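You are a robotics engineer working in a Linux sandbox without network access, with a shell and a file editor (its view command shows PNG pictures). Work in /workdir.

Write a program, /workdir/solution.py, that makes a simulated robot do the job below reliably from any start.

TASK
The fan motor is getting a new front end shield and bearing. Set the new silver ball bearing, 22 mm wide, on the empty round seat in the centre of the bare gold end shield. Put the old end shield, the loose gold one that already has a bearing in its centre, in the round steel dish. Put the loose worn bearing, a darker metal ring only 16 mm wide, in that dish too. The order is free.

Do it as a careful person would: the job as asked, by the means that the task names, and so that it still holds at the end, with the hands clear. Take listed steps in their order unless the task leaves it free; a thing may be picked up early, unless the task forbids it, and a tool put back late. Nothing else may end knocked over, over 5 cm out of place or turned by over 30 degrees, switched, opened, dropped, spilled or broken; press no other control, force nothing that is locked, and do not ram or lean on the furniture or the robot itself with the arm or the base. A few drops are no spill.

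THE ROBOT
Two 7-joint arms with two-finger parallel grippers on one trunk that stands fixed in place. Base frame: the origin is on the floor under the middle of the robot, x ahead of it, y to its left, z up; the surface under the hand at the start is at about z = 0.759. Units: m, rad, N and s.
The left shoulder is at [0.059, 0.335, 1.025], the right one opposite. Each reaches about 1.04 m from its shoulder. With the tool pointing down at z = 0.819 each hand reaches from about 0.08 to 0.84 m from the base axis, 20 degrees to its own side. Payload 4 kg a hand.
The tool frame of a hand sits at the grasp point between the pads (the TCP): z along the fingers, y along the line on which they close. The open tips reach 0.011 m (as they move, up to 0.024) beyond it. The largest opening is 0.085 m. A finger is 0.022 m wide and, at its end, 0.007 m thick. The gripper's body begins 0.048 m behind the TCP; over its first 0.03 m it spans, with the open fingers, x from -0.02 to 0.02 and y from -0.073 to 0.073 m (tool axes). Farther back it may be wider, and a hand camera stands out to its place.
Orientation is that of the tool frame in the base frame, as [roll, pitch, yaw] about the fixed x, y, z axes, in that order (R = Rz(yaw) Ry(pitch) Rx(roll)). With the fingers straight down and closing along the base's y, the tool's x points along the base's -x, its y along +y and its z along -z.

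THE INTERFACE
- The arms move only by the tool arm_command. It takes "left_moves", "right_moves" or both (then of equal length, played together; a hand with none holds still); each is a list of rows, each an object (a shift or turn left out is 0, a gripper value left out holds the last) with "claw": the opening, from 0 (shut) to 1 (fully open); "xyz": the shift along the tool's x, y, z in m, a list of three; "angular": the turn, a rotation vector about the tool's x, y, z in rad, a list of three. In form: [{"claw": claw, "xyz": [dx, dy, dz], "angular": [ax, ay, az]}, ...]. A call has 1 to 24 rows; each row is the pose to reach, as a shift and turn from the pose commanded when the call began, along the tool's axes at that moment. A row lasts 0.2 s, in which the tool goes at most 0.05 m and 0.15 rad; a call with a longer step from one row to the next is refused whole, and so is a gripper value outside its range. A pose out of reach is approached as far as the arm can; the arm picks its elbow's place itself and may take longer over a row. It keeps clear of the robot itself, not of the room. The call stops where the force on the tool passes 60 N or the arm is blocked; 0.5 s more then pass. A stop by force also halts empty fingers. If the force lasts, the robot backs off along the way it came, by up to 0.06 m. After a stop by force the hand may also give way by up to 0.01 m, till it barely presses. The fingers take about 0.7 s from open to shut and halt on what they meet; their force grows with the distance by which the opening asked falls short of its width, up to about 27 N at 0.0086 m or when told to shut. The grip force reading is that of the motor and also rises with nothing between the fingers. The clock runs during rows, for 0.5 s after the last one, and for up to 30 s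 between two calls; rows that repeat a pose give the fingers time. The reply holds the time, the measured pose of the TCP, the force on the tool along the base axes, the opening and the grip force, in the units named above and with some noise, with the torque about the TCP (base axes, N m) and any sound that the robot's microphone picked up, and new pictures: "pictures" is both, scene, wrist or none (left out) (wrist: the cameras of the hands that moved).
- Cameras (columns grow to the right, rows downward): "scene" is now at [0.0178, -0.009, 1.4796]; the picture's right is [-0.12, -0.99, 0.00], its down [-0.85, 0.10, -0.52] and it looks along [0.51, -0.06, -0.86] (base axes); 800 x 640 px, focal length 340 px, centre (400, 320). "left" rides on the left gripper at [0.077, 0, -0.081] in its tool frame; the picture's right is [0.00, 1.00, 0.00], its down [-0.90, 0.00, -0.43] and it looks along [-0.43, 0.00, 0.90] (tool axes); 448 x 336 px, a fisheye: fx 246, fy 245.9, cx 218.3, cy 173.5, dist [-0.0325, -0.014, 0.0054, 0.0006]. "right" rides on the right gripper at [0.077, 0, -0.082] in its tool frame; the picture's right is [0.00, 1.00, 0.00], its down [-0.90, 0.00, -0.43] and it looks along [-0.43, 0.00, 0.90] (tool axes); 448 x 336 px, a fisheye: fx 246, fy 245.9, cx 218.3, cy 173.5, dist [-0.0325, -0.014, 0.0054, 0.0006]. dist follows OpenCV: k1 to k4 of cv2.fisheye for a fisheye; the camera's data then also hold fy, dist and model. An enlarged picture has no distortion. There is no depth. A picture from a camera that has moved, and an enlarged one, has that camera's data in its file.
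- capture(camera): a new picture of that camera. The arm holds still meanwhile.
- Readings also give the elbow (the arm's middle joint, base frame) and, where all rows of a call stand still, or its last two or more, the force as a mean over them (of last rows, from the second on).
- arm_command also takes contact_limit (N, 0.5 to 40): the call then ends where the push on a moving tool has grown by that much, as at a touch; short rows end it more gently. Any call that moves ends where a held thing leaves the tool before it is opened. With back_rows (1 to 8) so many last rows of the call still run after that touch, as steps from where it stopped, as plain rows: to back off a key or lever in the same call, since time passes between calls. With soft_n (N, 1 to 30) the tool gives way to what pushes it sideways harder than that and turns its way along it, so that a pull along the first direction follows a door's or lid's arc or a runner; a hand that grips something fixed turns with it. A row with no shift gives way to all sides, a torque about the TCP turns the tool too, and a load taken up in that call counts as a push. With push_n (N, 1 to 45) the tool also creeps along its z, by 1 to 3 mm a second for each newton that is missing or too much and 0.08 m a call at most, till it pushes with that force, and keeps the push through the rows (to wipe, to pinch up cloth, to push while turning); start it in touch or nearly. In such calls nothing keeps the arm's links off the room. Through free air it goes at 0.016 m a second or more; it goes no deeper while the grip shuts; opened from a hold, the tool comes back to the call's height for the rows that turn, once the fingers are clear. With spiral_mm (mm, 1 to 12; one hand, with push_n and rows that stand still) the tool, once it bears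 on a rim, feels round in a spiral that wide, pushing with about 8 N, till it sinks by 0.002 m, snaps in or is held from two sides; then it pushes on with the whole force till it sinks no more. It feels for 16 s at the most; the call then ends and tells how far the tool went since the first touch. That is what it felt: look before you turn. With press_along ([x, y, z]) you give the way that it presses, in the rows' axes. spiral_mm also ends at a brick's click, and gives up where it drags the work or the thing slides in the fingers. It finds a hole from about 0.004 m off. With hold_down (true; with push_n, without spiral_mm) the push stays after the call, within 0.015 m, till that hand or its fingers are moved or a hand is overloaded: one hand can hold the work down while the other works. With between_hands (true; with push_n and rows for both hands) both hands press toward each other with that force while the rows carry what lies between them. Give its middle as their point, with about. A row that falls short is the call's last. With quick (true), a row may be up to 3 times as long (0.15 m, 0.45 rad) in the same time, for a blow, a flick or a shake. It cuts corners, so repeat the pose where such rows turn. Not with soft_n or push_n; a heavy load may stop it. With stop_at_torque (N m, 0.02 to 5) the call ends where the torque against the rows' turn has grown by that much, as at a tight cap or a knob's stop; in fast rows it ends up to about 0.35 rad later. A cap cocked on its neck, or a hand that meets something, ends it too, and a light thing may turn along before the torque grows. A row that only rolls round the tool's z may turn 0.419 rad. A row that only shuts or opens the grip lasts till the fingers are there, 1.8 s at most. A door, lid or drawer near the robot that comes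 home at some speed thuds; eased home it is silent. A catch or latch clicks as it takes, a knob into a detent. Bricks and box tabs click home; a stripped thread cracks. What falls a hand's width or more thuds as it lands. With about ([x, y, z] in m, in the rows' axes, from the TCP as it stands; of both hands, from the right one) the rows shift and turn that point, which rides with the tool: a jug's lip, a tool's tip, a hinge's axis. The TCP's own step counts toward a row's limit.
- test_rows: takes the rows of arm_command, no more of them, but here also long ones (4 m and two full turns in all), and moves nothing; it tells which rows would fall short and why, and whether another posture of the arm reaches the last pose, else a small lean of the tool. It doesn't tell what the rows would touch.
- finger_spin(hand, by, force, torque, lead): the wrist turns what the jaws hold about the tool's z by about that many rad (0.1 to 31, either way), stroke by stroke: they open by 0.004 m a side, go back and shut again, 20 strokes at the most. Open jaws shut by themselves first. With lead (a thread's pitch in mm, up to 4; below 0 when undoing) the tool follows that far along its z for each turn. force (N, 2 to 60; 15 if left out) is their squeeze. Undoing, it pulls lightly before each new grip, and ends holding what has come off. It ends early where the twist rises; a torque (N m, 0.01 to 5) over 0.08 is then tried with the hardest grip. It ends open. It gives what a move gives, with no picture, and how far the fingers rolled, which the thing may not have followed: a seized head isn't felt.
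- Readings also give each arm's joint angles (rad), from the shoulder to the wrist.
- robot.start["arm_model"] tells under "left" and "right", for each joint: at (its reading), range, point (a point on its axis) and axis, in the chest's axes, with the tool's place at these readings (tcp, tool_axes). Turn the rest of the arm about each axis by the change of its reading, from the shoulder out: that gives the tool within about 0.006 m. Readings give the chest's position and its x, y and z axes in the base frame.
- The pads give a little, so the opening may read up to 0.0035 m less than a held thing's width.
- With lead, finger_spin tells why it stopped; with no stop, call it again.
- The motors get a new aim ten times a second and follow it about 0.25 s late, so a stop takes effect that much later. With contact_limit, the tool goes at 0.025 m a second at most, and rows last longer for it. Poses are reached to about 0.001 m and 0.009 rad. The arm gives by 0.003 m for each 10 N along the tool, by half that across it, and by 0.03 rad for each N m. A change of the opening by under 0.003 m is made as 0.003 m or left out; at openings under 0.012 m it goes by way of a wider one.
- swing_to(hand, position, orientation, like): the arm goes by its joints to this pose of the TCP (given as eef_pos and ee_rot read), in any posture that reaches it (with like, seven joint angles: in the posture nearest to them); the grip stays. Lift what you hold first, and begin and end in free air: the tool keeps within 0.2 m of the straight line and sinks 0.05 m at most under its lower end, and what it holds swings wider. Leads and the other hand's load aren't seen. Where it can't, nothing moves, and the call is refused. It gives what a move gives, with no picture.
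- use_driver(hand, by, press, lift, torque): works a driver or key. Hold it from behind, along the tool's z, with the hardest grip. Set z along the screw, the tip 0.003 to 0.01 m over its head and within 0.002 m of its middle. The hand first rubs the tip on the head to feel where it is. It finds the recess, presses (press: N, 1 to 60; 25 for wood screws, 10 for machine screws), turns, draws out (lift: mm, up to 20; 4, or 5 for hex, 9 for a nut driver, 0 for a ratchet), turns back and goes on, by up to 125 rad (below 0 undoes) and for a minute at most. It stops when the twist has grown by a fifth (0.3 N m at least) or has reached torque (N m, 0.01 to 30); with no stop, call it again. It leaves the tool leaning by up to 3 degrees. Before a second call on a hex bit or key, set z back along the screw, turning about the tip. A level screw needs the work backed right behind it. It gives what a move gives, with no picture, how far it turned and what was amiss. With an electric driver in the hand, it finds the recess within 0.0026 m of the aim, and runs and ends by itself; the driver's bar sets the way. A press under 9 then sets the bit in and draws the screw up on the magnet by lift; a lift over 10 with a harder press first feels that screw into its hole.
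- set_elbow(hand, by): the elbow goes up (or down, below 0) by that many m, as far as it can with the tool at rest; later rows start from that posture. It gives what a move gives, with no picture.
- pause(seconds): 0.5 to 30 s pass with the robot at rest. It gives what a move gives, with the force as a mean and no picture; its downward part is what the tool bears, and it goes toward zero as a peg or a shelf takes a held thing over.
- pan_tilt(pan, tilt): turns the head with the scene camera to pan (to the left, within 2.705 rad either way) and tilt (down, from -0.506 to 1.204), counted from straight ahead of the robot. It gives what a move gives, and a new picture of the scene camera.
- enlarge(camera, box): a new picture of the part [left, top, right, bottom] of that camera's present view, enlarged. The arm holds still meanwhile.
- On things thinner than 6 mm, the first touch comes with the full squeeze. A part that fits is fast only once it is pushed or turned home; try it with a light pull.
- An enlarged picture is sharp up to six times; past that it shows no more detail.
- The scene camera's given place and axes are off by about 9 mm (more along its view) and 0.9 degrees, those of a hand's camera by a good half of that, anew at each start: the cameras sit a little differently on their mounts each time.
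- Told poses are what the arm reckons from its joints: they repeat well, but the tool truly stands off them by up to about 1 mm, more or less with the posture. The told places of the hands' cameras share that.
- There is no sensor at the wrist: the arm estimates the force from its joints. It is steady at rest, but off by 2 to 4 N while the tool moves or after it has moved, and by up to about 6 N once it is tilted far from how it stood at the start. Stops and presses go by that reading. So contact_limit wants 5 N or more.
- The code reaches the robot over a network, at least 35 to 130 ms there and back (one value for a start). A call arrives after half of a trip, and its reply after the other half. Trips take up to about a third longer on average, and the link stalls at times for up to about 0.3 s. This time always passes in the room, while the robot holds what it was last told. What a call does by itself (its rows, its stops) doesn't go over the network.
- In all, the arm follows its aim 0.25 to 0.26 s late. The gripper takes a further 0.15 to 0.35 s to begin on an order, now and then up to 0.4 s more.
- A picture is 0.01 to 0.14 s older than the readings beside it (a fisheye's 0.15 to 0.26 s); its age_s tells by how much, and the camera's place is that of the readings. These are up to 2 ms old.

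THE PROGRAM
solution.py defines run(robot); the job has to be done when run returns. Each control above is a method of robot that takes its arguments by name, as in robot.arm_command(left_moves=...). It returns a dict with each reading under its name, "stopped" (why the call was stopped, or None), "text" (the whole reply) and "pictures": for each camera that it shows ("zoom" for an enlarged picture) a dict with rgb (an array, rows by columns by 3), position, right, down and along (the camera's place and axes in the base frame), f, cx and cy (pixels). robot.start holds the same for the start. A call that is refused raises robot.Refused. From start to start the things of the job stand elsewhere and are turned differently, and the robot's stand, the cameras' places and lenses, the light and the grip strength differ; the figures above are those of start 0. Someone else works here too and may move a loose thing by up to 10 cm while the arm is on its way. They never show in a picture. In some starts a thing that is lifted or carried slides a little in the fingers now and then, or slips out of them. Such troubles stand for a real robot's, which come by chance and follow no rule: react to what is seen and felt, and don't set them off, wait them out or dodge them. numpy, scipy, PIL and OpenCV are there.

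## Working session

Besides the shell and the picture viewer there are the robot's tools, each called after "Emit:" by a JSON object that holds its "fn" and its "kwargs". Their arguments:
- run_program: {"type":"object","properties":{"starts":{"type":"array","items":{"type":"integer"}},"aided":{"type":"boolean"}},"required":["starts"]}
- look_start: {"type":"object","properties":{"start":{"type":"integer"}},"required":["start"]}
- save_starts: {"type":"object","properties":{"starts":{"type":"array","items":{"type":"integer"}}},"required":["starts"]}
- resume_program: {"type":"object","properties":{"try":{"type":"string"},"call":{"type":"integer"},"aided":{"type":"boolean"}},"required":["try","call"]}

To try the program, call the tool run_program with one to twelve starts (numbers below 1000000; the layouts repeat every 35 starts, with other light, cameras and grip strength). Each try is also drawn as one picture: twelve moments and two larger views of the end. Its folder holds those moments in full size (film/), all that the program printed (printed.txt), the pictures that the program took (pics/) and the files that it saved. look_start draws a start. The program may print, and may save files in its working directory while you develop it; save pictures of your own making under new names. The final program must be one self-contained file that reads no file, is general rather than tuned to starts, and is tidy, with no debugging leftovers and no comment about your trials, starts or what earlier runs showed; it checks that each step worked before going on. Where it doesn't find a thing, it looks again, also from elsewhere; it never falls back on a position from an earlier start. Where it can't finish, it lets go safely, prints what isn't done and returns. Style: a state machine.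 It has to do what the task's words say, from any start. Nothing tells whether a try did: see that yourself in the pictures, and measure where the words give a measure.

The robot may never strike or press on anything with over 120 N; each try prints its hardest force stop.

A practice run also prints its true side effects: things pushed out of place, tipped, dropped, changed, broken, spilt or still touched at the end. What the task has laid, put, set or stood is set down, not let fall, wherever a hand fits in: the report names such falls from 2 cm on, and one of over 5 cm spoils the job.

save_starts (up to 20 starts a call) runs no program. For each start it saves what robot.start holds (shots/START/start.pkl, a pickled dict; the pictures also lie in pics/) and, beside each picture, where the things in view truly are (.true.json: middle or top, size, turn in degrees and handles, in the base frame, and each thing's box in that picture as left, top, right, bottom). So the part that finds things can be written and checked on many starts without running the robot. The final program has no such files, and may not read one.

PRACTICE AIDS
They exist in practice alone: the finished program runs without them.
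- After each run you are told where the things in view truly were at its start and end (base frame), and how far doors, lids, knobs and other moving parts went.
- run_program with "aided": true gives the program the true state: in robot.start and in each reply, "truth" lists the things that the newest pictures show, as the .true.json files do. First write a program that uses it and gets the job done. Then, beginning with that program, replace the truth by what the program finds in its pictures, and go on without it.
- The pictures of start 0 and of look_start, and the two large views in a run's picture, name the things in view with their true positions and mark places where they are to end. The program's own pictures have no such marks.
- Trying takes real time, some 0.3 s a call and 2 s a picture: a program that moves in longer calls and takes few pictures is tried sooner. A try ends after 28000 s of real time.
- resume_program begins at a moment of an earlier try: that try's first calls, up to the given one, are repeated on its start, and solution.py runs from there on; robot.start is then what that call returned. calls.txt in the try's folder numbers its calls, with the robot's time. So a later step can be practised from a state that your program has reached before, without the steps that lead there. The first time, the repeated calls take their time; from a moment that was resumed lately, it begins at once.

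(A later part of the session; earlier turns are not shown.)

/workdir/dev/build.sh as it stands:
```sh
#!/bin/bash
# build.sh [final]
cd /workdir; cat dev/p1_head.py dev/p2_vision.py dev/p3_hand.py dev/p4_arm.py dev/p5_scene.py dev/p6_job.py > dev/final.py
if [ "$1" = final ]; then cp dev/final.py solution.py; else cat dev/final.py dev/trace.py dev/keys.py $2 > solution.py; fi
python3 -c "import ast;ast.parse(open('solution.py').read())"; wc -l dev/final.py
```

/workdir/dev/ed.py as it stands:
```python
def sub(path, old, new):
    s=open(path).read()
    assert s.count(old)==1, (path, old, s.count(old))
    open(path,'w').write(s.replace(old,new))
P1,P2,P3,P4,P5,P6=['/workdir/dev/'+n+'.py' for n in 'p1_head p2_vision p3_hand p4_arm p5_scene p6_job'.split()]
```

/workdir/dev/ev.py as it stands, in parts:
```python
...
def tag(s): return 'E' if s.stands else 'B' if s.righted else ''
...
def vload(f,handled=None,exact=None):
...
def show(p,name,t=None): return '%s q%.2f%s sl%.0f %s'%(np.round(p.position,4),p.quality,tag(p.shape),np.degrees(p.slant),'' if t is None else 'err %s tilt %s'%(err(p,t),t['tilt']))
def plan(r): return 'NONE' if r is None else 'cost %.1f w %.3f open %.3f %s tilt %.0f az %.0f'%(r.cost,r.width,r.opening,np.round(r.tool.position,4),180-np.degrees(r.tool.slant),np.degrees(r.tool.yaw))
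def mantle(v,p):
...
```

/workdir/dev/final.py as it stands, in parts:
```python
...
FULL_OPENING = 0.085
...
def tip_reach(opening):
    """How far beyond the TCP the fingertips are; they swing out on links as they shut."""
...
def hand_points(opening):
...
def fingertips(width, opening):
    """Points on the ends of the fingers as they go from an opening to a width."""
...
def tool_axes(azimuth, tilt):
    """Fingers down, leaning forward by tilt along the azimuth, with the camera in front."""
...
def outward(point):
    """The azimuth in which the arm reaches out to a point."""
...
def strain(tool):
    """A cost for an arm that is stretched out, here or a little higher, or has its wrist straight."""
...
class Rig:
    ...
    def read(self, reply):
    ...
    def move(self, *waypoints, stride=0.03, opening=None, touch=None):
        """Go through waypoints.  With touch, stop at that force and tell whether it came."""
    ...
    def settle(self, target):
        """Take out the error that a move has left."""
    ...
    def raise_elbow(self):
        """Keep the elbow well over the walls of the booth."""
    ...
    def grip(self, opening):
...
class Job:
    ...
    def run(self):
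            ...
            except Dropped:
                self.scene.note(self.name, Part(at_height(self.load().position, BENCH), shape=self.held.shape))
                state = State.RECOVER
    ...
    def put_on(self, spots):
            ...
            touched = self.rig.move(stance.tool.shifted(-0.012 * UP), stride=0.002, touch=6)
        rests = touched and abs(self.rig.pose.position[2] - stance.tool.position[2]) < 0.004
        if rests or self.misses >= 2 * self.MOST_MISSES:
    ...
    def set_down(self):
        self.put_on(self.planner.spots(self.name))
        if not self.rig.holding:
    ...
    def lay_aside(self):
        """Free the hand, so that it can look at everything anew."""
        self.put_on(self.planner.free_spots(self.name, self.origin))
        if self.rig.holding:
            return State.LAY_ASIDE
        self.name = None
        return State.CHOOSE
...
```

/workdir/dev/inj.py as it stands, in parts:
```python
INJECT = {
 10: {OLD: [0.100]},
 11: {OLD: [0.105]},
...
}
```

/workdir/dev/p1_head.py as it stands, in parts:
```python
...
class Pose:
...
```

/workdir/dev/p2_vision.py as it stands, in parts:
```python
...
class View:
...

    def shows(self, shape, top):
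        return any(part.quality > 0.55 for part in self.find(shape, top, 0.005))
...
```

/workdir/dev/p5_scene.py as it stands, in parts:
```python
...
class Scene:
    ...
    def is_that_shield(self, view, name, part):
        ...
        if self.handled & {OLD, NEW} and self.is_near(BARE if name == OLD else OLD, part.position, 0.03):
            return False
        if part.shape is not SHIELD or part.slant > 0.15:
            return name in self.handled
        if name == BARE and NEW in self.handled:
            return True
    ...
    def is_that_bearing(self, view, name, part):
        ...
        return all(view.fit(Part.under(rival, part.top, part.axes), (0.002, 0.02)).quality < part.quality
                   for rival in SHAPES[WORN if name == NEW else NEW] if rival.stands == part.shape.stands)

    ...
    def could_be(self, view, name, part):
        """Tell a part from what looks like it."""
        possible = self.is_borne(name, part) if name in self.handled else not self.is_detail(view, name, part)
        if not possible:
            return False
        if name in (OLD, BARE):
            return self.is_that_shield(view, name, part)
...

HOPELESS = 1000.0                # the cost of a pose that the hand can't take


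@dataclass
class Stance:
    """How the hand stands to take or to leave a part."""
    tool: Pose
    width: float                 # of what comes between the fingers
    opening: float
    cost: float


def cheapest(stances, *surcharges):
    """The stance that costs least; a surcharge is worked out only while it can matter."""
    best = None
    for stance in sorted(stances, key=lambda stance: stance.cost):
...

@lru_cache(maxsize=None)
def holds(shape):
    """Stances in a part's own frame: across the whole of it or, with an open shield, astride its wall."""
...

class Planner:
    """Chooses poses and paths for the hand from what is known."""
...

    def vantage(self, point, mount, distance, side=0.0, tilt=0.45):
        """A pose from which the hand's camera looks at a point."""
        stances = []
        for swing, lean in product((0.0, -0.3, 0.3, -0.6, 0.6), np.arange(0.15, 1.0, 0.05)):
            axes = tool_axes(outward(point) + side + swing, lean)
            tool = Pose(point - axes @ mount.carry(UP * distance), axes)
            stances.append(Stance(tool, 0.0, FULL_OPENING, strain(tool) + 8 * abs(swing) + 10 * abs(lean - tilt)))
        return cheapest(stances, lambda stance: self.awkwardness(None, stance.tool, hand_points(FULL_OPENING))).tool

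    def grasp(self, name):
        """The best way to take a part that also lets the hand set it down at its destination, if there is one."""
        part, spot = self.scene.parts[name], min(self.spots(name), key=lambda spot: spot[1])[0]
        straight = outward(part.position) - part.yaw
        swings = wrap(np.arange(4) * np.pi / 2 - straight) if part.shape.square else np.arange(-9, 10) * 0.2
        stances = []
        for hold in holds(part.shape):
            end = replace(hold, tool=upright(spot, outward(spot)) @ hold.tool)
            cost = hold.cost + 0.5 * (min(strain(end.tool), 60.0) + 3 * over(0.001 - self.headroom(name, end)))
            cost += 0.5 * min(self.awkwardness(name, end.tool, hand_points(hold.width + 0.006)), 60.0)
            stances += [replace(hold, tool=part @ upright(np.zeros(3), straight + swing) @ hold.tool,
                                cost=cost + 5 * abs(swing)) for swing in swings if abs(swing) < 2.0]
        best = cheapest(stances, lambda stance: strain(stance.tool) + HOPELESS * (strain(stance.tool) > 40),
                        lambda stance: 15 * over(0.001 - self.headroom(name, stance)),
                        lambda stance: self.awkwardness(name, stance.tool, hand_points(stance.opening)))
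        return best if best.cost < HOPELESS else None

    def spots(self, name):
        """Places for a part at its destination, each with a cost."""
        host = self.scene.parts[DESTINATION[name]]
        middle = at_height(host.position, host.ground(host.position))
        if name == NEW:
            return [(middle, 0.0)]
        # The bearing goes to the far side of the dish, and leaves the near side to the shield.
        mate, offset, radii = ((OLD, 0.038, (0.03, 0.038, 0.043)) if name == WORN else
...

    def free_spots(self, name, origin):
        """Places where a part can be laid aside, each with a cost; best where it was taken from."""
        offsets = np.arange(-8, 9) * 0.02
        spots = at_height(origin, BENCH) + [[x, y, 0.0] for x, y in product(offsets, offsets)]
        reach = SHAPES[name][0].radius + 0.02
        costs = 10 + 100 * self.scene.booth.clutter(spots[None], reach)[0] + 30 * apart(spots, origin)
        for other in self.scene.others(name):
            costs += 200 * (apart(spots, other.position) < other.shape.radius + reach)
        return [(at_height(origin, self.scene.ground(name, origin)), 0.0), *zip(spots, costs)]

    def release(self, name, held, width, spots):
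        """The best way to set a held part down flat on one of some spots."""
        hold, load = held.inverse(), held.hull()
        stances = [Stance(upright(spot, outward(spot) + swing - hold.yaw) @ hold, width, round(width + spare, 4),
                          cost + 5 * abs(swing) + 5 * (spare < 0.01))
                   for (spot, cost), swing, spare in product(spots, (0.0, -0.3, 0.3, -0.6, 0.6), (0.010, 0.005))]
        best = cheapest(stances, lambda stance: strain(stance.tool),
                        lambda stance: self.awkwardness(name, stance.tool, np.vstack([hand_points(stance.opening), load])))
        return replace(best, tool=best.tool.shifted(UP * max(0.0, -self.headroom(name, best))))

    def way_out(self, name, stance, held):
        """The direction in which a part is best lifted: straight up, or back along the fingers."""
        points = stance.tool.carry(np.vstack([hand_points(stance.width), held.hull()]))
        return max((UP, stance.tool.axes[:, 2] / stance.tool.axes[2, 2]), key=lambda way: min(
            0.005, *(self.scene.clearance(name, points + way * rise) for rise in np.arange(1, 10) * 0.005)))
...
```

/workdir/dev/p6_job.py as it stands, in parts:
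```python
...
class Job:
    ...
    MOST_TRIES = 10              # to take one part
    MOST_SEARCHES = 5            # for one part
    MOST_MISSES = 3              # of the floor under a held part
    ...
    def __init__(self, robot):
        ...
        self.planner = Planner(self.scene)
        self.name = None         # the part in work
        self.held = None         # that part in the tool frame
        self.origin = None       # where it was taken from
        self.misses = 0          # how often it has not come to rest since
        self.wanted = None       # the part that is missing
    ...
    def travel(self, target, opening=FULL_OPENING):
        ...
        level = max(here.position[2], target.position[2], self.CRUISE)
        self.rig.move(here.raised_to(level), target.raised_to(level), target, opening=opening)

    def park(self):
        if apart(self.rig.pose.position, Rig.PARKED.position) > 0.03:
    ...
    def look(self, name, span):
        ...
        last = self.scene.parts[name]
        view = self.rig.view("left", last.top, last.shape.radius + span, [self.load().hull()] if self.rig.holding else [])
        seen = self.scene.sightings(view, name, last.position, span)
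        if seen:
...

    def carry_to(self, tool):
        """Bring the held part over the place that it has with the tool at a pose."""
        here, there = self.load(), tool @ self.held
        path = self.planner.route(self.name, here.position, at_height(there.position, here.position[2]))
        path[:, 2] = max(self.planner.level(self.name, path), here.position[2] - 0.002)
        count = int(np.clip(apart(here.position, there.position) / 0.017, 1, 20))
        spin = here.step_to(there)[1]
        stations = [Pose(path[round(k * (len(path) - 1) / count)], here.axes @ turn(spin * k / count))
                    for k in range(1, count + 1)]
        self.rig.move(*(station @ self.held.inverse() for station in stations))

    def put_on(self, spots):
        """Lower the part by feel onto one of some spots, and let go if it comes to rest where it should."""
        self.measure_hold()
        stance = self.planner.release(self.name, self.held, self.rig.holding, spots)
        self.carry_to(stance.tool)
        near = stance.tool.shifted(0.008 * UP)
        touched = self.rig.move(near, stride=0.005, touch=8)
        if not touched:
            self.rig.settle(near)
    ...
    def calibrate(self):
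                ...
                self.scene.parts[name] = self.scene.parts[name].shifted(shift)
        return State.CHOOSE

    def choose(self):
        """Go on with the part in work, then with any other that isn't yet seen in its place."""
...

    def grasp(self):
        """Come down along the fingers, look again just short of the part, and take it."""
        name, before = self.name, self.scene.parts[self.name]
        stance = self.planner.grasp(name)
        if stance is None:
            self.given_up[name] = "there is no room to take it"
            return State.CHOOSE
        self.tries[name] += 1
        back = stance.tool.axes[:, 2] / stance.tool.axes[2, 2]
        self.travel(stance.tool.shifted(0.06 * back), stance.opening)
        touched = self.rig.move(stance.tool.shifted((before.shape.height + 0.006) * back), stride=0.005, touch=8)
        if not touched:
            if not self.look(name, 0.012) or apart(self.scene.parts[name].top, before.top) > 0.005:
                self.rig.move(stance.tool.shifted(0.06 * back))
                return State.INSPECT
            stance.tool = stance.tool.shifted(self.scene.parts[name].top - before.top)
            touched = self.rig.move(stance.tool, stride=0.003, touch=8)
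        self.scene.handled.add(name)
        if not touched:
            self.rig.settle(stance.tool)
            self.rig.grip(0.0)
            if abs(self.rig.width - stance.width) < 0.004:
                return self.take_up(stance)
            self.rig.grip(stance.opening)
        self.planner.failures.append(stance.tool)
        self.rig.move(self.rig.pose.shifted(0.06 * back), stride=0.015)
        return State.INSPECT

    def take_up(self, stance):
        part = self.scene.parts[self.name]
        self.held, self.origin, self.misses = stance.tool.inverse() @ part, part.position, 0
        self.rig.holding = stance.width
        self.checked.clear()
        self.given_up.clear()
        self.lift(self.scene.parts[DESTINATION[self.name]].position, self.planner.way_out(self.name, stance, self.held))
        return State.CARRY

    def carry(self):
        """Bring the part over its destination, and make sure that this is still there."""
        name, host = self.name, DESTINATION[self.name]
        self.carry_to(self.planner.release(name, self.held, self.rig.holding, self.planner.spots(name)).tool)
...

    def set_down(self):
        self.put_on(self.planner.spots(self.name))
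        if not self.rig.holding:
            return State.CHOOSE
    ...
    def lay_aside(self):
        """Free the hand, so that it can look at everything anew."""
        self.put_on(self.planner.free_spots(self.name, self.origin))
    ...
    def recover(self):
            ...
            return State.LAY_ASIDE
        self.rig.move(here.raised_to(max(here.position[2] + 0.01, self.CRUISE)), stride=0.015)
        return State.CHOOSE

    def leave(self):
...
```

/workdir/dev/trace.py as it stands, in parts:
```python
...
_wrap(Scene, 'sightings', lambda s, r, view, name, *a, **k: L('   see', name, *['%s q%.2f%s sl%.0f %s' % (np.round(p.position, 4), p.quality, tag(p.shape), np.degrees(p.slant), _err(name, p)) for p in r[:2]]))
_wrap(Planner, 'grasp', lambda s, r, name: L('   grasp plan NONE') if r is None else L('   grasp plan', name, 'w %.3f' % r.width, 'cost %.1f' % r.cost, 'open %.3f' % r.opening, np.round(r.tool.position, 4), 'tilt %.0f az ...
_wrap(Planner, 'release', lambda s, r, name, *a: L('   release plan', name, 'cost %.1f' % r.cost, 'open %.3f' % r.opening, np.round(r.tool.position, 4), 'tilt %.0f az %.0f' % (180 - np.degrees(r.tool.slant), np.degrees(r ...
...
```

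```bash
cd /workdir && python3 - <<'E'
exec(open('dev/ed.py').read())
sub(P2,'''    def shows(self, shape, top):''','''    def is_grey(self, points):
        colour = np.median(sample(self.image, self.project(points)[None])[0], axis=0)
        return colour.max() < 1.5 * colour.min()

    def shows(self, shape, top):''')
sub(P5,'''            return False
        return all(view.fit(Part.under(rival''','''            return False
        if part.shape.stands:
            return part.position[0] < self.booth.back and view.is_grey(part.carry(part.shape.edges[:, 0] * [0, 1, 1]))
        return all(view.fit(Part.under(rival''')
sub(P5,'if rival.stands == part.shape.stands)','if not rival.stands)')
s=open(P5).read()
a=s.index('HOPELESS = 1000.0'); b=s.index('def cheapest(')
s=s[:a]+'''HOPELESS = 1000.0                # the cost of a pose that the hand can't take
TILTS = np.arange(-0.5, 1.13, 0.06)  # with these, nothing of the hand is lower than its fingertips


@dataclass
class Stance:
    """How the hand stands to take or to leave a part."""
    tool: Pose
    width: float                 # of what comes between the fingers
    opening: float
    cost: float
    held: Part = None            # the part in the tool frame, the way up that it is to be set down


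'''+s[b:]
a=s.index('@lru_cache(maxsize=None)\ndef holds'); b=s.index('class Planner')
s=s[:a]+'''def grips(shape):
    """Where the fingers may close on a part: azimuth, offset from its middle, width, spare opening and cost."""
    large = shape.radius > 0.02
    spares = ((0.015, 0.0), (0.010, 5.0)) if large else ((0.014, 0.0), (0.008, 3.0), (0.005, 7.0))
    ways = [(azimuth, 2 * shape.girth[0]) for azimuth in (0.0, np.pi)[:1 + bool(shape.righted)]]
    if shape.stands and not large:
        ways += [(azimuth, 2 * shape.box[0]) for azimuth in (-np.pi / 2, np.pi / 2)]
    astride_wall = [(0.0, side, 0.005, 0.018, 15.0) for side in (-0.033, 0.033) if shape is SHIELD]
    return [(azimuth, 0.0, width, spare, cost) for azimuth, width in ways for spare, cost in spares] + astride_wall


@lru_cache(maxsize=None)
def holds(shape):
    """Stances in a part's own frame.  Those with which the hand can right a fallen part are preferred."""
    part, stances = Part(np.zeros(3), shape=shape), []
    for tilt, shift, (rank, depth), (azimuth, side, width, spare, cost) in product(
            TILTS, (-0.008, -0.005, 0.0, 0.005, 0.008), enumerate(shape.depths), grips(shape)):
        # The end of the pads passes the part's middle at the depth, with that shift from their own middle.
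        axes = tool_axes(azimuth, tilt)
        tool = Pose(np.array([0.0, side, shape.height - depth]) - axes @ [shift, 0.0, tip_reach(width)], axes)
        tips, held = fingertips(width, width), tool.inverse() @ part
        if part.clearance(tool.carry(hand_points(width + spare))) < 0.002:
            continue
        if side and tool.carry(tips)[:, 2].min() < 0.007:
            continue
        cost += 2 * rank + 6 * abs(tilt - 0.2) + 200 * abs(shift + depth * np.sin(tilt) / 2)
        if shape.righted:
            end = held.righted().inverse()
            fall = -end.carry(tips)[:, 2].min()
            if TILTS[0] - 0.05 < np.arctan2(end.axes[2, 0], -end.axes[2, 2]) < TILTS[-1] + 0.05 \\
                    and abs(end.axes[2, 1]) < 0.1 and fall < 0.01:
                held, cost = held.righted(), cost + over(fall)
            else:
                cost += 50
        stances.append(Stance(tool, width, width + spare, cost, held))
    return stances


'''+s[b:]
a=s.index('    def vantage('); b=s.index('    def spots(')
s=s[:a]+'''    def vantage(self, point, mount, distance, side=0.0, tilt=0.45):
        """A pose from which the hand's camera looks at a point, from farther off if there is no room."""
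        stances, hand = [], hand_points(FULL_OPENING)
        for swing, lean, farther in product((0.0, -0.3, 0.3, -0.6, 0.6), np.arange(0.15, 1.0, 0.05), (1.0, 1.4, 2.0)):
            axes = tool_axes(outward(point) + side + swing, lean)
            tool = Pose(point - axes @ mount.carry(UP * distance * farther), axes)
            cost = strain(tool) + 8 * abs(swing) + 10 * abs(lean - tilt) + 40 * (farther - 1)
            stances.append(Stance(tool, 0.0, FULL_OPENING, cost))
        return cheapest(stances, lambda stance: 3 * over(self.scene.booth.intrusion(stance.tool.carry(hand)) + 0.03),
                        lambda stance: self.awkwardness(None, stance.tool, hand)).tool

    def landing(self, name, hold, spot):
        """A cost for setting a part down on a spot with a hold."""
        end = replace(hold, tool=upright(spot, outward(spot)) @ hold.tool)
        return (min(strain(end.tool), 60.0) + 3 * over(0.001 - self.headroom(name, end))
                + min(self.awkwardness(name, end.tool, hand_points(hold.width + 0.006)), 60.0))

    def grasp(self, name):
        """The best way to take a part that also lets the hand set it down again, if there is one."""
        part, spot = self.scene.parts[name], min(self.spots(name), key=lambda spot: spot[1])[0]
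        straight, period = outward(part.position) - part.yaw, part.shape.period
        spins = np.arange(0.0, 6.28, period) if period else straight + np.arange(-15, 16) * 0.2
        stances = []
        for hold in holds(part.shape):
            cost = hold.cost + (0.0 if part.shape.righted else 0.5 * self.landing(name, hold, spot))
            stances += [replace(hold, tool=part @ upright(np.zeros(3), spin) @ hold.tool, cost=cost + 5 * swing)
                        for spin, swing in zip(spins, abs(wrap(spins + hold.tool.yaw - straight))) if swing < 1.9]
        best = cheapest(stances, lambda stance: strain(stance.tool) + HOPELESS * (strain(stance.tool) > 40),
                        lambda stance: 15 * over(0.001 - self.headroom(name, stance)),
                        lambda stance: self.awkwardness(name, stance.tool, hand_points(stance.opening)))
        return best if best.cost < HOPELESS else None

'''+s[b:]
a=s.index('    def free_spots('); b=s.index('    def way_out(')
s=s[:a]+'''    def free_spots(self, name, origin):
        """Places with room round them where a part can be laid aside, each with a cost."""
        booth, reach = self.scene.booth, SHAPES[name][0].radius + 0.025
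        spots = np.array([[x, booth.across(share), BENCH]
                          for x, share in product(np.arange(0.46, 0.73, 0.02), np.linspace(0.15, 0.85, 21))])
        costs = 100 * booth.clutter(spots[None], reach)[0] + 30 * apart(spots, origin)
        for other in self.scene.others(name):
            costs += 2000 * np.maximum(0.0, other.shape.radius + reach + 0.02 - apart(spots, other.position))
        return list(zip(spots, costs))

    def release(self, name, held, width, spots):
        """The best way to set a held part down on one of some spots.

        A part on its edge is set down sideways, so that the hand can take it from either face.
        """
        hold, load, wanted = held.inverse(), held.hull(), 1.4 * held.shape.stands
        stances = [Stance(upright(spot, outward(spot) + swing - hold.yaw) @ hold, width, round(width + spare, 4),
                          cost + 5 * abs(abs(swing) - wanted) + 5 * (spare < 0.01))
                   for (spot, cost), swing, spare in product(spots, np.arange(-5, 6) * 0.3, (0.010, 0.005))]
        best = cheapest(stances, lambda stance: strain(stance.tool), lambda stance: self.awkwardness(
            name, stance.tool, np.vstack([hand_points(stance.opening), load])))
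        return replace(best, tool=best.tool.shifted(UP * max(0.0, -self.headroom(name, best))))

'''+s[b:]
open(P5,'w').write(s)

sub(P6,'MOST_SEARCHES = 5 ','MOST_SEARCHES = 4 ')
sub(P6,'''        self.rig.move(here.raised_to(level), target.raised_to(level), target, opening=opening)
''','''        self.rig.move(here.raised_to(level), target.raised_to(level), target, opening=opening)
        self.rig.raise_elbow()
''')
sub(P6,'''        view = self.rig.view("left", last.top, last.shape.radius + span, [self.load().hull()] if self.rig.holding else [])
''','''        blockers = [self.load().hull()] if self.rig.holding else []
        view = self.rig.view("left", last.top, last.shape.radius + span, blockers)
''')
s=open(P6).read()
a=s.index('    def carry_to('); b=s.index('        near = stance.tool.shifted(0.008')
s=s[:a]+'''    def carry_to(self, tool):
        """Bring the held part over the place that it has with the tool at a pose, and turn it to match."""
        start, here, there = self.rig.pose, self.load().position, (tool @ self.held).position
        path = self.planner.route(self.name, here, at_height(there, here[2]))
        path[:, 2] = max(self.planner.level(self.name, path), here[2] - 0.002)
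        swing = UP * (tool.yaw - start.yaw)
        lean = start.step_to(Pose(np.zeros(3), turn(-swing)) @ tool)[1]
        count = int(np.clip(max(apart(here, there) / 0.017, np.linalg.norm([swing, lean]) / 0.1), 1, 20))
        stations = []
        for share in np.arange(1, count + 1) / count:
            axes = turn(share * swing) @ start.axes @ turn(share * lean)
            stations.append(Pose(path[round(share * (len(path) - 1))] - axes @ self.held.position, axes))
        self.rig.move(*stations)

    def put_on(self, spots):
        """Lower the part by feel onto one of some spots, and let go if it comes to rest where it should."""
        stance = self.planner.release(self.name, self.held, self.rig.holding, spots)
        self.carry_to(stance.tool)
'''+s[b:]
a=s.index('    def grasp(self):'); b=s.index('    def carry(self):')
s=s[:a]+'''    def grasp(self):
        """Come down along the fingers, look again just short of the part, and take it."""
        name, before = self.name, self.scene.parts[self.name]
        stance = self.planner.grasp(name)
        if stance is None:
            self.given_up[name] = "there is no room to take it"
            return State.CHOOSE
        self.tries[name] += 1
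        back = UP + stance.tool.axes[:, 2] * [1, 1, 0] / min(stance.tool.axes[2, 2], -0.75)
        near = stance.tool.shifted((min(before.shape.height, 0.03) + 0.006) * back)
        far = near.shifted(UP * max(0.035, before.shape.height - 0.015))
        self.travel(far, stance.opening)
        touched = self.rig.move(near, stride=0.005, touch=8)
        if not touched:
            shift = np.zeros(3) if before.shape.righted or before.slant > 0.1 else self.last_look()
            if shift is None:
                self.rig.move(far)
                return State.INSPECT
            stance.tool = stance.tool.shifted(shift)
            touched = self.rig.move(stance.tool, stride=0.003, touch=8)
        self.scene.handled.add(name)
        if not touched:
            self.rig.settle(stance.tool)
            self.rig.grip(0.0)
            if abs(self.rig.width - stance.width) < 0.004:
                return self.take_up(stance)
            self.rig.grip(stance.opening)
        self.planner.failures.append(stance.tool)
        self.rig.move(near, far, stride=0.015)
        return State.INSPECT

    def last_look(self):
        """How far the part is from where it was measured; None if it has to be measured anew."""
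        before = self.scene.parts[self.name]
        if not self.look(self.name, 0.012):
            return np.zeros(3) if self.tries[self.name] > 1 else None
        shift = self.scene.parts[self.name].top - before.top
        return shift if np.linalg.norm(shift) < 0.005 else None

    def take_up(self, stance):
        """Lift the part.  One that had fallen over is laid aside, a quarter turn nearer to upright."""
        part = self.scene.parts[self.name]
        self.held, self.origin, self.misses = stance.held, part.position, 0
        self.rig.holding = stance.width
        self.checked.clear()
        self.given_up.clear()
        self.lift(self.scene.parts[DESTINATION[self.name]].position, self.planner.way_out(self.name, stance))
        return State.LAY_ASIDE if part.shape.righted else State.CARRY

'''+s[b:]
open(P6,'w').write(s)
sub(P6,'''    def set_down(self):
''','''    def set_down(self):
        self.measure_hold()
''')
sub(P6,'''        """Free the hand, so that it can look at everything anew."""''','''        """Set the part down on a free spot, so that it can be taken anew."""''')
sub(P6,'''        self.name = None
        return State.CHOOSE

    def search_views''','''        return State.CHOOSE

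    def search_views''')
sub(P5,'def way_out(self, name, stance, held):','def way_out(self, name, stance):')
sub(P5,'np.vstack([hand_points(stance.width), held.hull()]))\n        return max(','np.vstack([hand_points(stance.width), stance.held.hull()]))\n        return max(')
sub(P6,'''        self.rig.move(here.raised_to(max(here.position[2] + 0.01, self.CRUISE)), stride=0.015)
''','''        self.rig.move(here.raised_to(max(here.position[2] + 0.01, self.CRUISE)), stride=0.015)
        self.rig.raise_elbow()
''')
E
dev/build.sh dev; grep -n "self.name = None\|thorough" dev/p6_job.py
```

```text
1322 dev/final.py
31:        self.name = None         # the part in work
322:            for lead in self.scene.sightings(view, name, place, span, least=0.45, thorough=view.exact)[:2]:
```

```bash
cd /workdir && python3 - <<'E'
exec(open('dev/ed.py').read())
sub(P6,'far = near.shifted(UP * max(0.035, before.shape.height - 0.015))','far = near.shifted(0.04 * UP)')
sub(P6,'shape=self.held.shape))','shape=SHAPES[self.name][0]))')
sub(P6,'''    def put_on(self, spots):
        """Lower the part by feel onto one of some spots, and let go if it comes to rest where it should."""''','''    def put_on(self, spots, leeway):
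        """Lower the part by feel onto one of some spots, and let go if it comes to rest at the right height."""''')
sub(P6,'stance.tool.position[2]) < 0.004','stance.tool.position[2]) < leeway')
sub(P6,'self.put_on(self.planner.spots(self.name))','self.put_on(self.planner.spots(self.name), 0.004)')
sub(P6,'''        self.put_on(self.planner.free_spots(self.name, self.origin))
        if self.rig.holding:
            return State.LAY_ASIDE
''','''        self.put_on(self.planner.free_spots(self.name, self.origin), 0.012)
        if self.rig.holding:
            return State.LAY_ASIDE
        if self.misses:
            self.name = None
''')
sub(P5,'''            return part.position[0] < self.booth.back and view.is_grey(''','''            return view.is_grey(''')
sub(P5,'''        possible = self.is_borne(name, part) if name in self.handled else not self.is_detail(view, name, part)
        if not possible:
''','''        possible = self.is_borne(name, part) if name in self.handled else not self.is_detail(view, name, part)
        askew = part.shape.stands or part.slant > 0.2
        if not possible or (askew and name in self.handled and part.position[0] > self.booth.back):
''')
E
dev/build.sh dev
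cat > dev/e13.py <<'E'
exec(open('/workdir/dev/ev.py').read())
v,sc,d=vload(sorted(glob.glob('runs/013_start22/v*.pkl'))[8])
head=[vload(f) for f in sorted(glob.glob('runs/013_start22/v*.pkl'))[:1]]
s22=pickle.load(open('/workdir/shots/22/start.pkl','rb')); b=sc.booth
sc.booth=Booth(View(s22['pictures']['scene'],I),b.back); sc.booth.left,sc.booth.right=b.left,b.right
print({k:np.round(p.position,3) for k,p in sc.parts.items()},b.left,b.right,b.back)
pl=Planner(sc)
def tl(t): return 'tilt %.0f az %.0f'%(np.degrees(np.arctan2(t.axes[2,0],-t.axes[2,2])),np.degrees(t.yaw))
for sh in (SHIELD,SHIELD_ON_BACK,SHIELD_ON_EDGE,BEARING,BEARING_ON_BACK,BEARING_ON_EDGE,RING,RING_ON_EDGE):
    t0=time.time(); h=holds(sh); print(len(h),sum(x.held.shape is not sh for x in h),'%.1fs'%(time.time()-t0),'min cost turning',min([x.cost for x in h if x.held.shape is not sh],default=None))
for name,k in ((NEW,1),(OLD,1),(NEW,2),(WORN,1),(OLD,2)):
  for pos,yaw in (([0.66,0.2,BENCH],0.3),([0.8,0.2,BENCH],1.9),(sc.parts[DISH].position+[0,0,0.014],-2.3)):
    keep=sc.parts[name]; sc.parts[name]=Part(np.array(pos),upright(np.zeros(3),yaw).axes,SHAPES[name][k]); print(name,tag(SHAPES[name][k]),np.round(pos,2))
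    for i in range(5):
        p=sc.parts[name]
        if not p.shape.righted: break
        t0=time.time(); g=pl.grasp(name)
        if g is None: print('    NONE'); break
        r=pl.release(name,g.held,g.width,pl.free_spots(name,p.position)); q=r.tool@g.held
        print('    take c%.0f w%.3f %s -> c%.0f %s %s %s z%.4f %.1fs'%(g.cost,g.width,tl(g.tool),r.cost,tl(r.tool),tag(q.shape) or 'F',np.round(q.position[:2],2),q.position[2],time.time()-t0))
        sc.parts[name]=q.raised_to(BENCH)
    sc.parts[name]=keep
E
python3 dev/e13.py
```

```text
1325 dev/final.py
{'dish': array([ 0.647, -0.228,  0.76 ]), 'old end shield': array([0.784, 0.055, 0.76 ]), 'bare end shield': array([0.647, 0.035, 0.76 ]), 'new bearing': array([0.671, 0.14 , 0.76 ]), 'worn bearing': array([0.778, 0.142, 0.76 ])} 0.356000000000001 -0.33599999999999963 0.804375507921932
886 0 0.4s min cost turning None
1120 80 0.3s min cost turning 4.0733089628812005
1120 80 0.4s min cost turning 5.756727592796998
1680 0 0.5s min cost turning None
3360 240 1.0s min cost turning 4.0316727592797
5040 144 1.2s min cost turning 6.121503144105599
1680 0 0.2s min cost turning None
5040 144 1.3s min cost turning 5.9511273580792
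new bearing B [0.66 0.2  0.76]
    take c14 w0.022 tilt 61 az 53 -> c1 tilt -29 az -98 E [0.66 0.2 ] z0.7600 1.9s
    take c51 w0.007 tilt 13 az -8 -> c1 tilt 13 az -98 E [0.66 0.2 ] z0.7600 0.4s
    take c51 w0.022 tilt 13 az -8 -> c1 tilt 13 az -98 E [0.66 0.2 ] z0.7600 0.3s
    take c16 w0.022 tilt -25 az -98 -> c6 tilt 65 az 56 F [0.66 0.2 ] z0.7615 0.2s
new bearing B [0.8  0.2  0.76]
    take c21 w0.022 tilt 61 az 44 -> c4 tilt -29 az -93 E [0.72 0.25] z0.7600 1.9s
    take c51 w0.007 tilt 13 az -3 -> c1 tilt 13 az 62 E [0.72 0.25] z0.7600 0.3s
    take c54 w0.022 tilt 9 az -28 -> c2 tilt 9 az -96 E [0.68 0.23] z0.7600 0.2s
    take c51 w0.007 tilt 13 az -6 -> c1 tilt 13 az 76 E [0.68 0.23] z0.7600 0.3s
    take c51 w0.022 tilt 13 az -14 -> c1 tilt 13 az 76 E [0.68 0.23] z0.7600 0.2s
new bearing B [ 0.65 -0.23  0.77]
    take c32 w0.022 tilt 61 az -98 -> c6 tilt -29 az 35 E [ 0.48 -0.18] z0.7600 1.8s
    take c28 w0.022 tilt -25 az -145 -> c14 tilt 65 az -120 F [ 0.48 -0.18] z0.7660 0.3s
old end shield B [0.66 0.2  0.76]
    take c9 w0.070 tilt -25 az -73 -> c6 tilt 65 az 78 E [0.68 0.25] z0.7600 0.1s
    take c58 w0.070 tilt 19 az 78 -> c4 tilt 19 az 78 E [0.68 0.25] z0.7600 0.2s
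    take c58 w0.070 tilt 19 az 78 -> c4 tilt 19 az 78 E [0.68 0.25] z0.7600 0.2s
    take c58 w0.070 tilt 19 az 78 -> c4 tilt 19 az 78 E [0.68 0.25] z0.7600 0.2s
    take c58 w0.070 tilt 19 az 78 -> c4 tilt 19 az 78 E [0.68 0.25] z0.7600 0.2s
old end shield B [0.8  0.2  0.76]
    take c24 w0.070 tilt 61 az 19 -> c8 tilt -29 az -94 E [0.68 0.25] z0.7600 0.2s
    take c59 w0.070 tilt 2 az -94 -> c4 tilt 2 az -94 E [0.68 0.25] z0.7600 0.2s
    take c59 w0.070 tilt 2 az -94 -> c4 tilt 2 az -94 E [0.68 0.25] z0.7600 0.2s
    take c59 w0.070 tilt 2 az -94 -> c4 tilt 2 az -94 E [0.68 0.25] z0.7600 0.2s
    take c59 w0.070 tilt 2 az -94 -> c4 tilt 2 az -94 E [0.68 0.25] z0.7600 0.2s
old end shield B [ 0.65 -0.23  0.77]
    take c52 w0.070 tilt 23 az -42 -> c8 tilt 23 az -55 B [ 0.46 -0.23] z0.7600 0.2s
    take c22 w0.070 tilt -25 az 35 -> c3 tilt 65 az -123 E [ 0.46 -0.23] z0.7600 0.2s
    take c57 w0.070 tilt 16 az -123 -> c3 tilt 16 az -141 E [ 0.46 -0.23] z0.7600 0.1s
    take c58 w0.070 tilt 13 az -141 -> c3 tilt 13 az -141 E [ 0.46 -0.23] z0.7600 0.1s
    take c58 w0.070 tilt 13 az -141 -> c3 tilt 13 az -141 E [ 0.46 -0.23] z0.7600 0.2s
new bearing E [0.66 0.2  0.76]
    take c53 w0.022 tilt 13 az 17 -> c1 tilt 13 az -98 E [0.66 0.2 ] z0.7600 0.2s
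    take c16 w0.022 tilt -25 az -98 -> c6 tilt 65 az 56 F [0.66 0.2 ] z0.7615 0.3s
new bearing E [0.8  0.2  0.76]
    take c63 w0.007 tilt 44 az 19 -> c4 tilt 44 az 79 E [0.72 0.25] z0.7600 0.7s
    take c51 w0.022 tilt 13 az -11 -> c1 tilt 13 az 62 E [0.72 0.25] z0.7600 0.5s
    take c15 w0.022 tilt 64 az 62 -> c8 tilt -26 az -60 F [0.64 0.25] z0.7633 0.3s
new bearing E [ 0.65 -0.23  0.77]
    take c52 w0.007 tilt 23 az -42 -> c6 tilt 23 az -138 E [ 0.48 -0.21] z0.7600 0.3s
    take c28 w0.022 tilt 61 az -48 -> c9 tilt -29 az -41 F [ 0.46 -0.01] z0.7641 0.4s
worn bearing E [0.66 0.2  0.76]
    take c29 w0.016 tilt 61 az 17 -> c13 tilt -29 az -17 F [0.48 0.2 ] z0.7660 0.6s
worn bearing E [0.8  0.2  0.76]
    take c65 w0.006 tilt 44 az 19 -> c4 tilt 44 az 79 E [0.72 0.25] z0.7600 1.2s
    take c51 w0.016 tilt 13 az -11 -> c1 tilt 13 az 62 E [0.72 0.25] z0.7600 0.5s
    take c17 w0.016 tilt 64 az 62 -> c12 tilt -26 az -60 F [0.64 0.25] z0.7651 0.5s
worn bearing E [ 0.65 -0.23  0.77]
    take c52 w0.006 tilt 23 az -42 -> c6 tilt 23 az -138 E [ 0.48 -0.21] z0.7600 0.4s
    take c30 w0.016 tilt 61 az -48 -> c13 tilt -29 az -41 F [ 0.46 -0.01] z0.7660 0.5s
old end shield E [0.66 0.2  0.76]
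    take c53 w0.070 tilt 13 az 17 -> c8 tilt 13 az 44 E [0.68 0.25] z0.7600 0.2s
    take c55 w0.070 tilt 13 az 44 -> c6 tilt 13 az 44 E [0.68 0.25] z0.7600 0.2s
    take c55 w0.070 tilt 13 az 44 -> c6 tilt 13 az 44 E [0.68 0.25] z0.7600 0.1s
    take c55 w0.070 tilt 13 az 44 -> c6 tilt 13 az 44 E [0.68 0.25] z0.7600 0.1s
    take c55 w0.070 tilt 13 az 44 -> c6 tilt 13 az 44 E [0.68 0.25] z0.7600 0.1s
old end shield E [0.8  0.2  0.76]
    take c125 w0.070 tilt 16 az -71 -> c8 tilt 16 az 61 E [0.68 0.25] z0.7600 0.3s
    take c13 w0.070 tilt 61 az 61 -> c9 tilt -29 az -12 F [0.46 0.25] z0.7600 0.1s
old end shield E [ 0.65 -0.23  0.77]
    NONE
```

```bash
cd /workdir && python3 - <<'E'
exec(open('dev/ed.py').read())
s=open(P5).read()
a=s.index('def grips(shape):'); b=s.index('class Planner')
s=s[:a]+'''def grips(shape):
    """How the fingers may close on a part: azimuth, offset from its middle, depth, width, spare opening, cost."""
    spares = ((0.015, 0.0), (0.010, 5.0)) if shape.radius > 0.02 else ((0.014, 0.0), (0.008, 3.0), (0.005, 7.0))
    for (rank, depth), (spare, cost) in product(enumerate(shape.depths), spares):
        for azimuth in (0.0, np.pi) if shape.righted else (0.0,):
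            yield azimuth, 0.0, depth, 2 * shape.girth[0], spare, cost + 2 * rank
            if shape.stands:     # on its faces
                yield azimuth + np.pi / 2, 0.0, 0.6 * depth, 2 * shape.box[0], spare, cost + 2 * rank + 3
    if shape is SHIELD:          # astride its wall
        for (rank, depth), side in product(enumerate(shape.depths), (-0.033, 0.033)):
            yield 0.0, side, depth, 0.005, 0.018, 15.0 + 2 * rank


def tilt_of(tool):
    return np.arctan2(tool.axes[2, 0], -tool.axes[2, 2])


@lru_cache(maxsize=None)
def holds(shape):
    """Stances in a part's own frame.  Those with which the hand can right a fallen part are preferred."""
    part, stances = Part(np.zeros(3), shape=shape), []
    for tilt, shift, (azimuth, side, depth, width, spare, cost) in product(
            TILTS, (-0.008, -0.005, 0.0, 0.005, 0.008), grips(shape)):
        # The end of the pads passes the part's middle at the depth, with that shift from their own middle.
        axes = tool_axes(azimuth, tilt)
        tool = Pose(np.array([0.0, side, shape.height - depth]) - axes @ [shift, 0.0, tip_reach(width)], axes)
        tips, held = fingertips(width, width), tool.inverse() @ part
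        if part.clearance(tool.carry(hand_points(width + spare))) < 0.002:
            continue
        if side and tool.carry(tips)[:, 2].min() < 0.007:
            continue
        cost += 6 * abs(tilt - 0.2) + 200 * abs(shift + depth * np.sin(tilt) / 2)
        if shape.righted:
            end = held.righted().inverse()
            fall = -end.carry(tips)[:, 2].min()
            if abs(tilt_of(end) - TILTS.mean()) < 0.86 and abs(end.axes[2, 1]) < 0.1 and fall < 0.01:
                held, cost = held.righted(), cost + over(fall)
            else:
                cost += 50
        stances.append(Stance(tool, width, width + spare, cost, held))
    return stances


'''+s[b:]
a=s.index('    def release('); b=s.index('    def way_out(')
s=s[:a]+'''    def outlook(self, name, part):
        """A cost for the next step in righting a part that has been set down on its edge."""
        if not part.shape.stands:
            return 0.0
        tools = [part @ Pose(UP * part.shape.height / 2, tool_axes(azimuth, tilt))
                 for azimuth, tilt in ((0.0, TILTS[0]), (np.pi, TILTS[-1]))]
        return min(strain(tool) + self.awkwardness(name, tool, hand_points(FULL_OPENING))
                   + 100 * max(0.0, abs(wrap(tool.yaw - outward(part.position))) - 1.6) for tool in tools)

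    def release(self, name, held, width, spots):
        """The best way to set a held part down on one of some spots."""
        hold, load = held.inverse(), held.hull()
        stances = [Stance(upright(spot, outward(spot) + swing - hold.yaw) @ hold, width, round(width + spare, 4),
                          cost + 5 * abs(swing) + 5 * (spare < 0.01))
                   for (spot, cost), swing, spare in product(spots, np.arange(-5, 6) * 0.3, (0.010, 0.005))]

        def awkwardness(stance):
            return self.awkwardness(name, stance.tool, np.vstack([hand_points(stance.opening), load]))

        best = cheapest(stances, lambda stance: strain(stance.tool), awkwardness,
                        lambda stance: self.outlook(name, stance.tool @ held))
        return replace(best, tool=best.tool.shifted(UP * max(0.0, -self.headroom(name, best))))

'''+s[b:]
open(P5,'w').write(s)
E
dev/build.sh dev; python3 dev/e13.py
```

```text
1340 dev/final.py
{'dish': array([ 0.647, -0.228,  0.76 ]), 'old end shield': array([0.784, 0.055, 0.76 ]), 'bare end shield': array([0.647, 0.035, 0.76 ]), 'new bearing': array([0.671, 0.14 , 0.76 ]), 'worn bearing': array([0.778, 0.142, 0.76 ])} 0.356000000000001 -0.33599999999999963 0.804375507921932
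886 0 0.2s min cost turning None
1120 80 0.2s min cost turning 4.0733089628812005
2240 80 0.4s min cost turning 5.756727592796998
1680 0 0.2s min cost turning None
3360 240 0.5s min cost turning 4.0316727592797
5040 144 1.1s min cost turning 6.121503144105599
1680 0 0.2s min cost turning None
5040 144 1.0s min cost turning 5.9511273580792
new bearing B [0.66 0.2  0.76]
    take c14 w0.022 tilt 61 az 53 -> c14 tilt -29 az 43 E [0.48 0.13] z0.7600 1.7s
    take c15 w0.022 tilt 64 az 43 -> c2 tilt -26 az -26 F [0.48 0.13] z0.7633 0.2s
new bearing B [0.8  0.2  0.76]
    take c21 w0.022 tilt 61 az 44 -> c18 tilt -29 az 43 E [0.48 0.13] z0.7600 1.7s
    take c15 w0.022 tilt 64 az 43 -> c2 tilt -26 az -26 F [0.48 0.13] z0.7633 0.3s
new bearing B [ 0.65 -0.23  0.77]
    take c32 w0.022 tilt 61 az -98 -> c15 tilt -29 az 19 E [ 0.46 -0.14] z0.7600 1.8s
    take c15 w0.022 tilt 64 az 19 -> c4 tilt -26 az -43 F [ 0.46 -0.04] z0.7633 0.2s
old end shield B [0.66 0.2  0.76]
    take c9 w0.070 tilt -25 az -73 -> c14 tilt 65 az 45 E [0.46 0.16] z0.7600 0.3s
    take c12 w0.070 tilt -25 az 45 -> c8 tilt 65 az 45 F [0.46 0.16] z0.7600 0.2s
old end shield B [0.8  0.2  0.76]
    take c24 w0.070 tilt 61 az 19 -> c18 tilt -29 az 45 E [0.46 0.16] z0.7600 0.4s
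    take c13 w0.070 tilt 61 az 45 -> c2 tilt -29 az -24 F [0.46 0.16] z0.7600 0.2s
old end shield B [ 0.65 -0.23  0.77]
    take c52 w0.070 tilt 23 az -42 -> c8 tilt 23 az -55 B [ 0.46 -0.23] z0.7600 0.2s
    take c22 w0.070 tilt -25 az 35 -> c11 tilt 65 az 19 E [ 0.46 -0.14] z0.7600 0.2s
    take c12 w0.070 tilt -25 az 19 -> c9 tilt 65 az -118 F [ 0.46 -0.14] z0.7600 0.2s
new bearing E [0.66 0.2  0.76]
    take c53 w0.022 tilt 13 az 17 -> c9 tilt 13 az -64 E [0.64 0.2 ] z0.7600 0.4s
    take c13 w0.022 tilt -25 az -64 -> c6 tilt 65 az 56 F [0.64 0.2 ] z0.7615 0.2s
new bearing E [0.8  0.2  0.76]
    take c65 w0.007 tilt 44 az 19 -> c20 tilt 44 az -104 E [0.48 0.03] z0.7600 1.1s
    take c11 w0.022 tilt -25 az -14 -> c6 tilt 65 az 33 F [0.48 0.03] z0.7615 0.2s
new bearing E [ 0.65 -0.23  0.77]
    take c55 w0.007 tilt 23 az -42 -> c9 tilt 23 az -50 E [ 0.48 -0.16] z0.7600 0.3s
    take c17 w0.022 tilt -25 az -140 -> c6 tilt 65 az -118 F [ 0.48 -0.16] z0.7615 0.3s
worn bearing E [0.66 0.2  0.76]
    take c29 w0.016 tilt 61 az 17 -> c13 tilt -29 az -17 F [0.48 0.2 ] z0.7660 0.3s
worn bearing E [0.8  0.2  0.76]
    take c65 w0.006 tilt 44 az 19 -> c21 tilt 44 az 38 E [0.62 0.2 ] z0.7600 1.1s
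    take c16 w0.016 tilt -25 az -52 -> c15 tilt 65 az 56 F [0.64 0.2 ] z0.7665 0.3s
worn bearing E [ 0.65 -0.23  0.77]
    take c55 w0.006 tilt 23 az -42 -> c15 tilt 23 az -50 E [ 0.48 -0.16] z0.7600 0.6s
    take c21 w0.016 tilt -25 az -140 -> c15 tilt 65 az -118 F [ 0.48 -0.16] z0.7665 0.3s
old end shield E [0.66 0.2  0.76]
    take c53 w0.070 tilt 13 az 17 -> c8 tilt 13 az -21 E [0.46 0.18] z0.7600 0.1s
    take c6 w0.070 tilt -25 az -21 -> c8 tilt 65 az 48 F [0.46 0.18] z0.7600 0.1s
old end shield E [0.8  0.2  0.76]
    take c66 w0.024 tilt 40 az 19 -> c19 tilt 40 az -88 E [0.46 0.03] z0.7600 0.4s
    take c9 w0.070 tilt -25 az 2 -> c8 tilt 65 az 32 F [0.46 0.03] z0.7600 0.3s
old end shield E [ 0.65 -0.23  0.77]
    take c54 w0.024 tilt 23 az -42 -> c9 tilt 23 az -51 E [ 0.46 -0.16] z0.7600 0.3s
    take c14 w0.070 tilt -25 az -141 -> c9 tilt 65 az -120 F [ 0.46 -0.16] z0.7600 0.2s
```

```bash
cd /workdir && sed -i "s/180 - np.degrees(r.tool.slant)/np.degrees(tilt_of(r.tool))/g" dev/trace.py && sed -i "s/180-np.degrees(r.tool.slant)/np.degrees(tilt_of(r.tool))/" dev/ev.py && dev/build.sh dev dev/inj.py
```

```text
1340 dev/final.py
```

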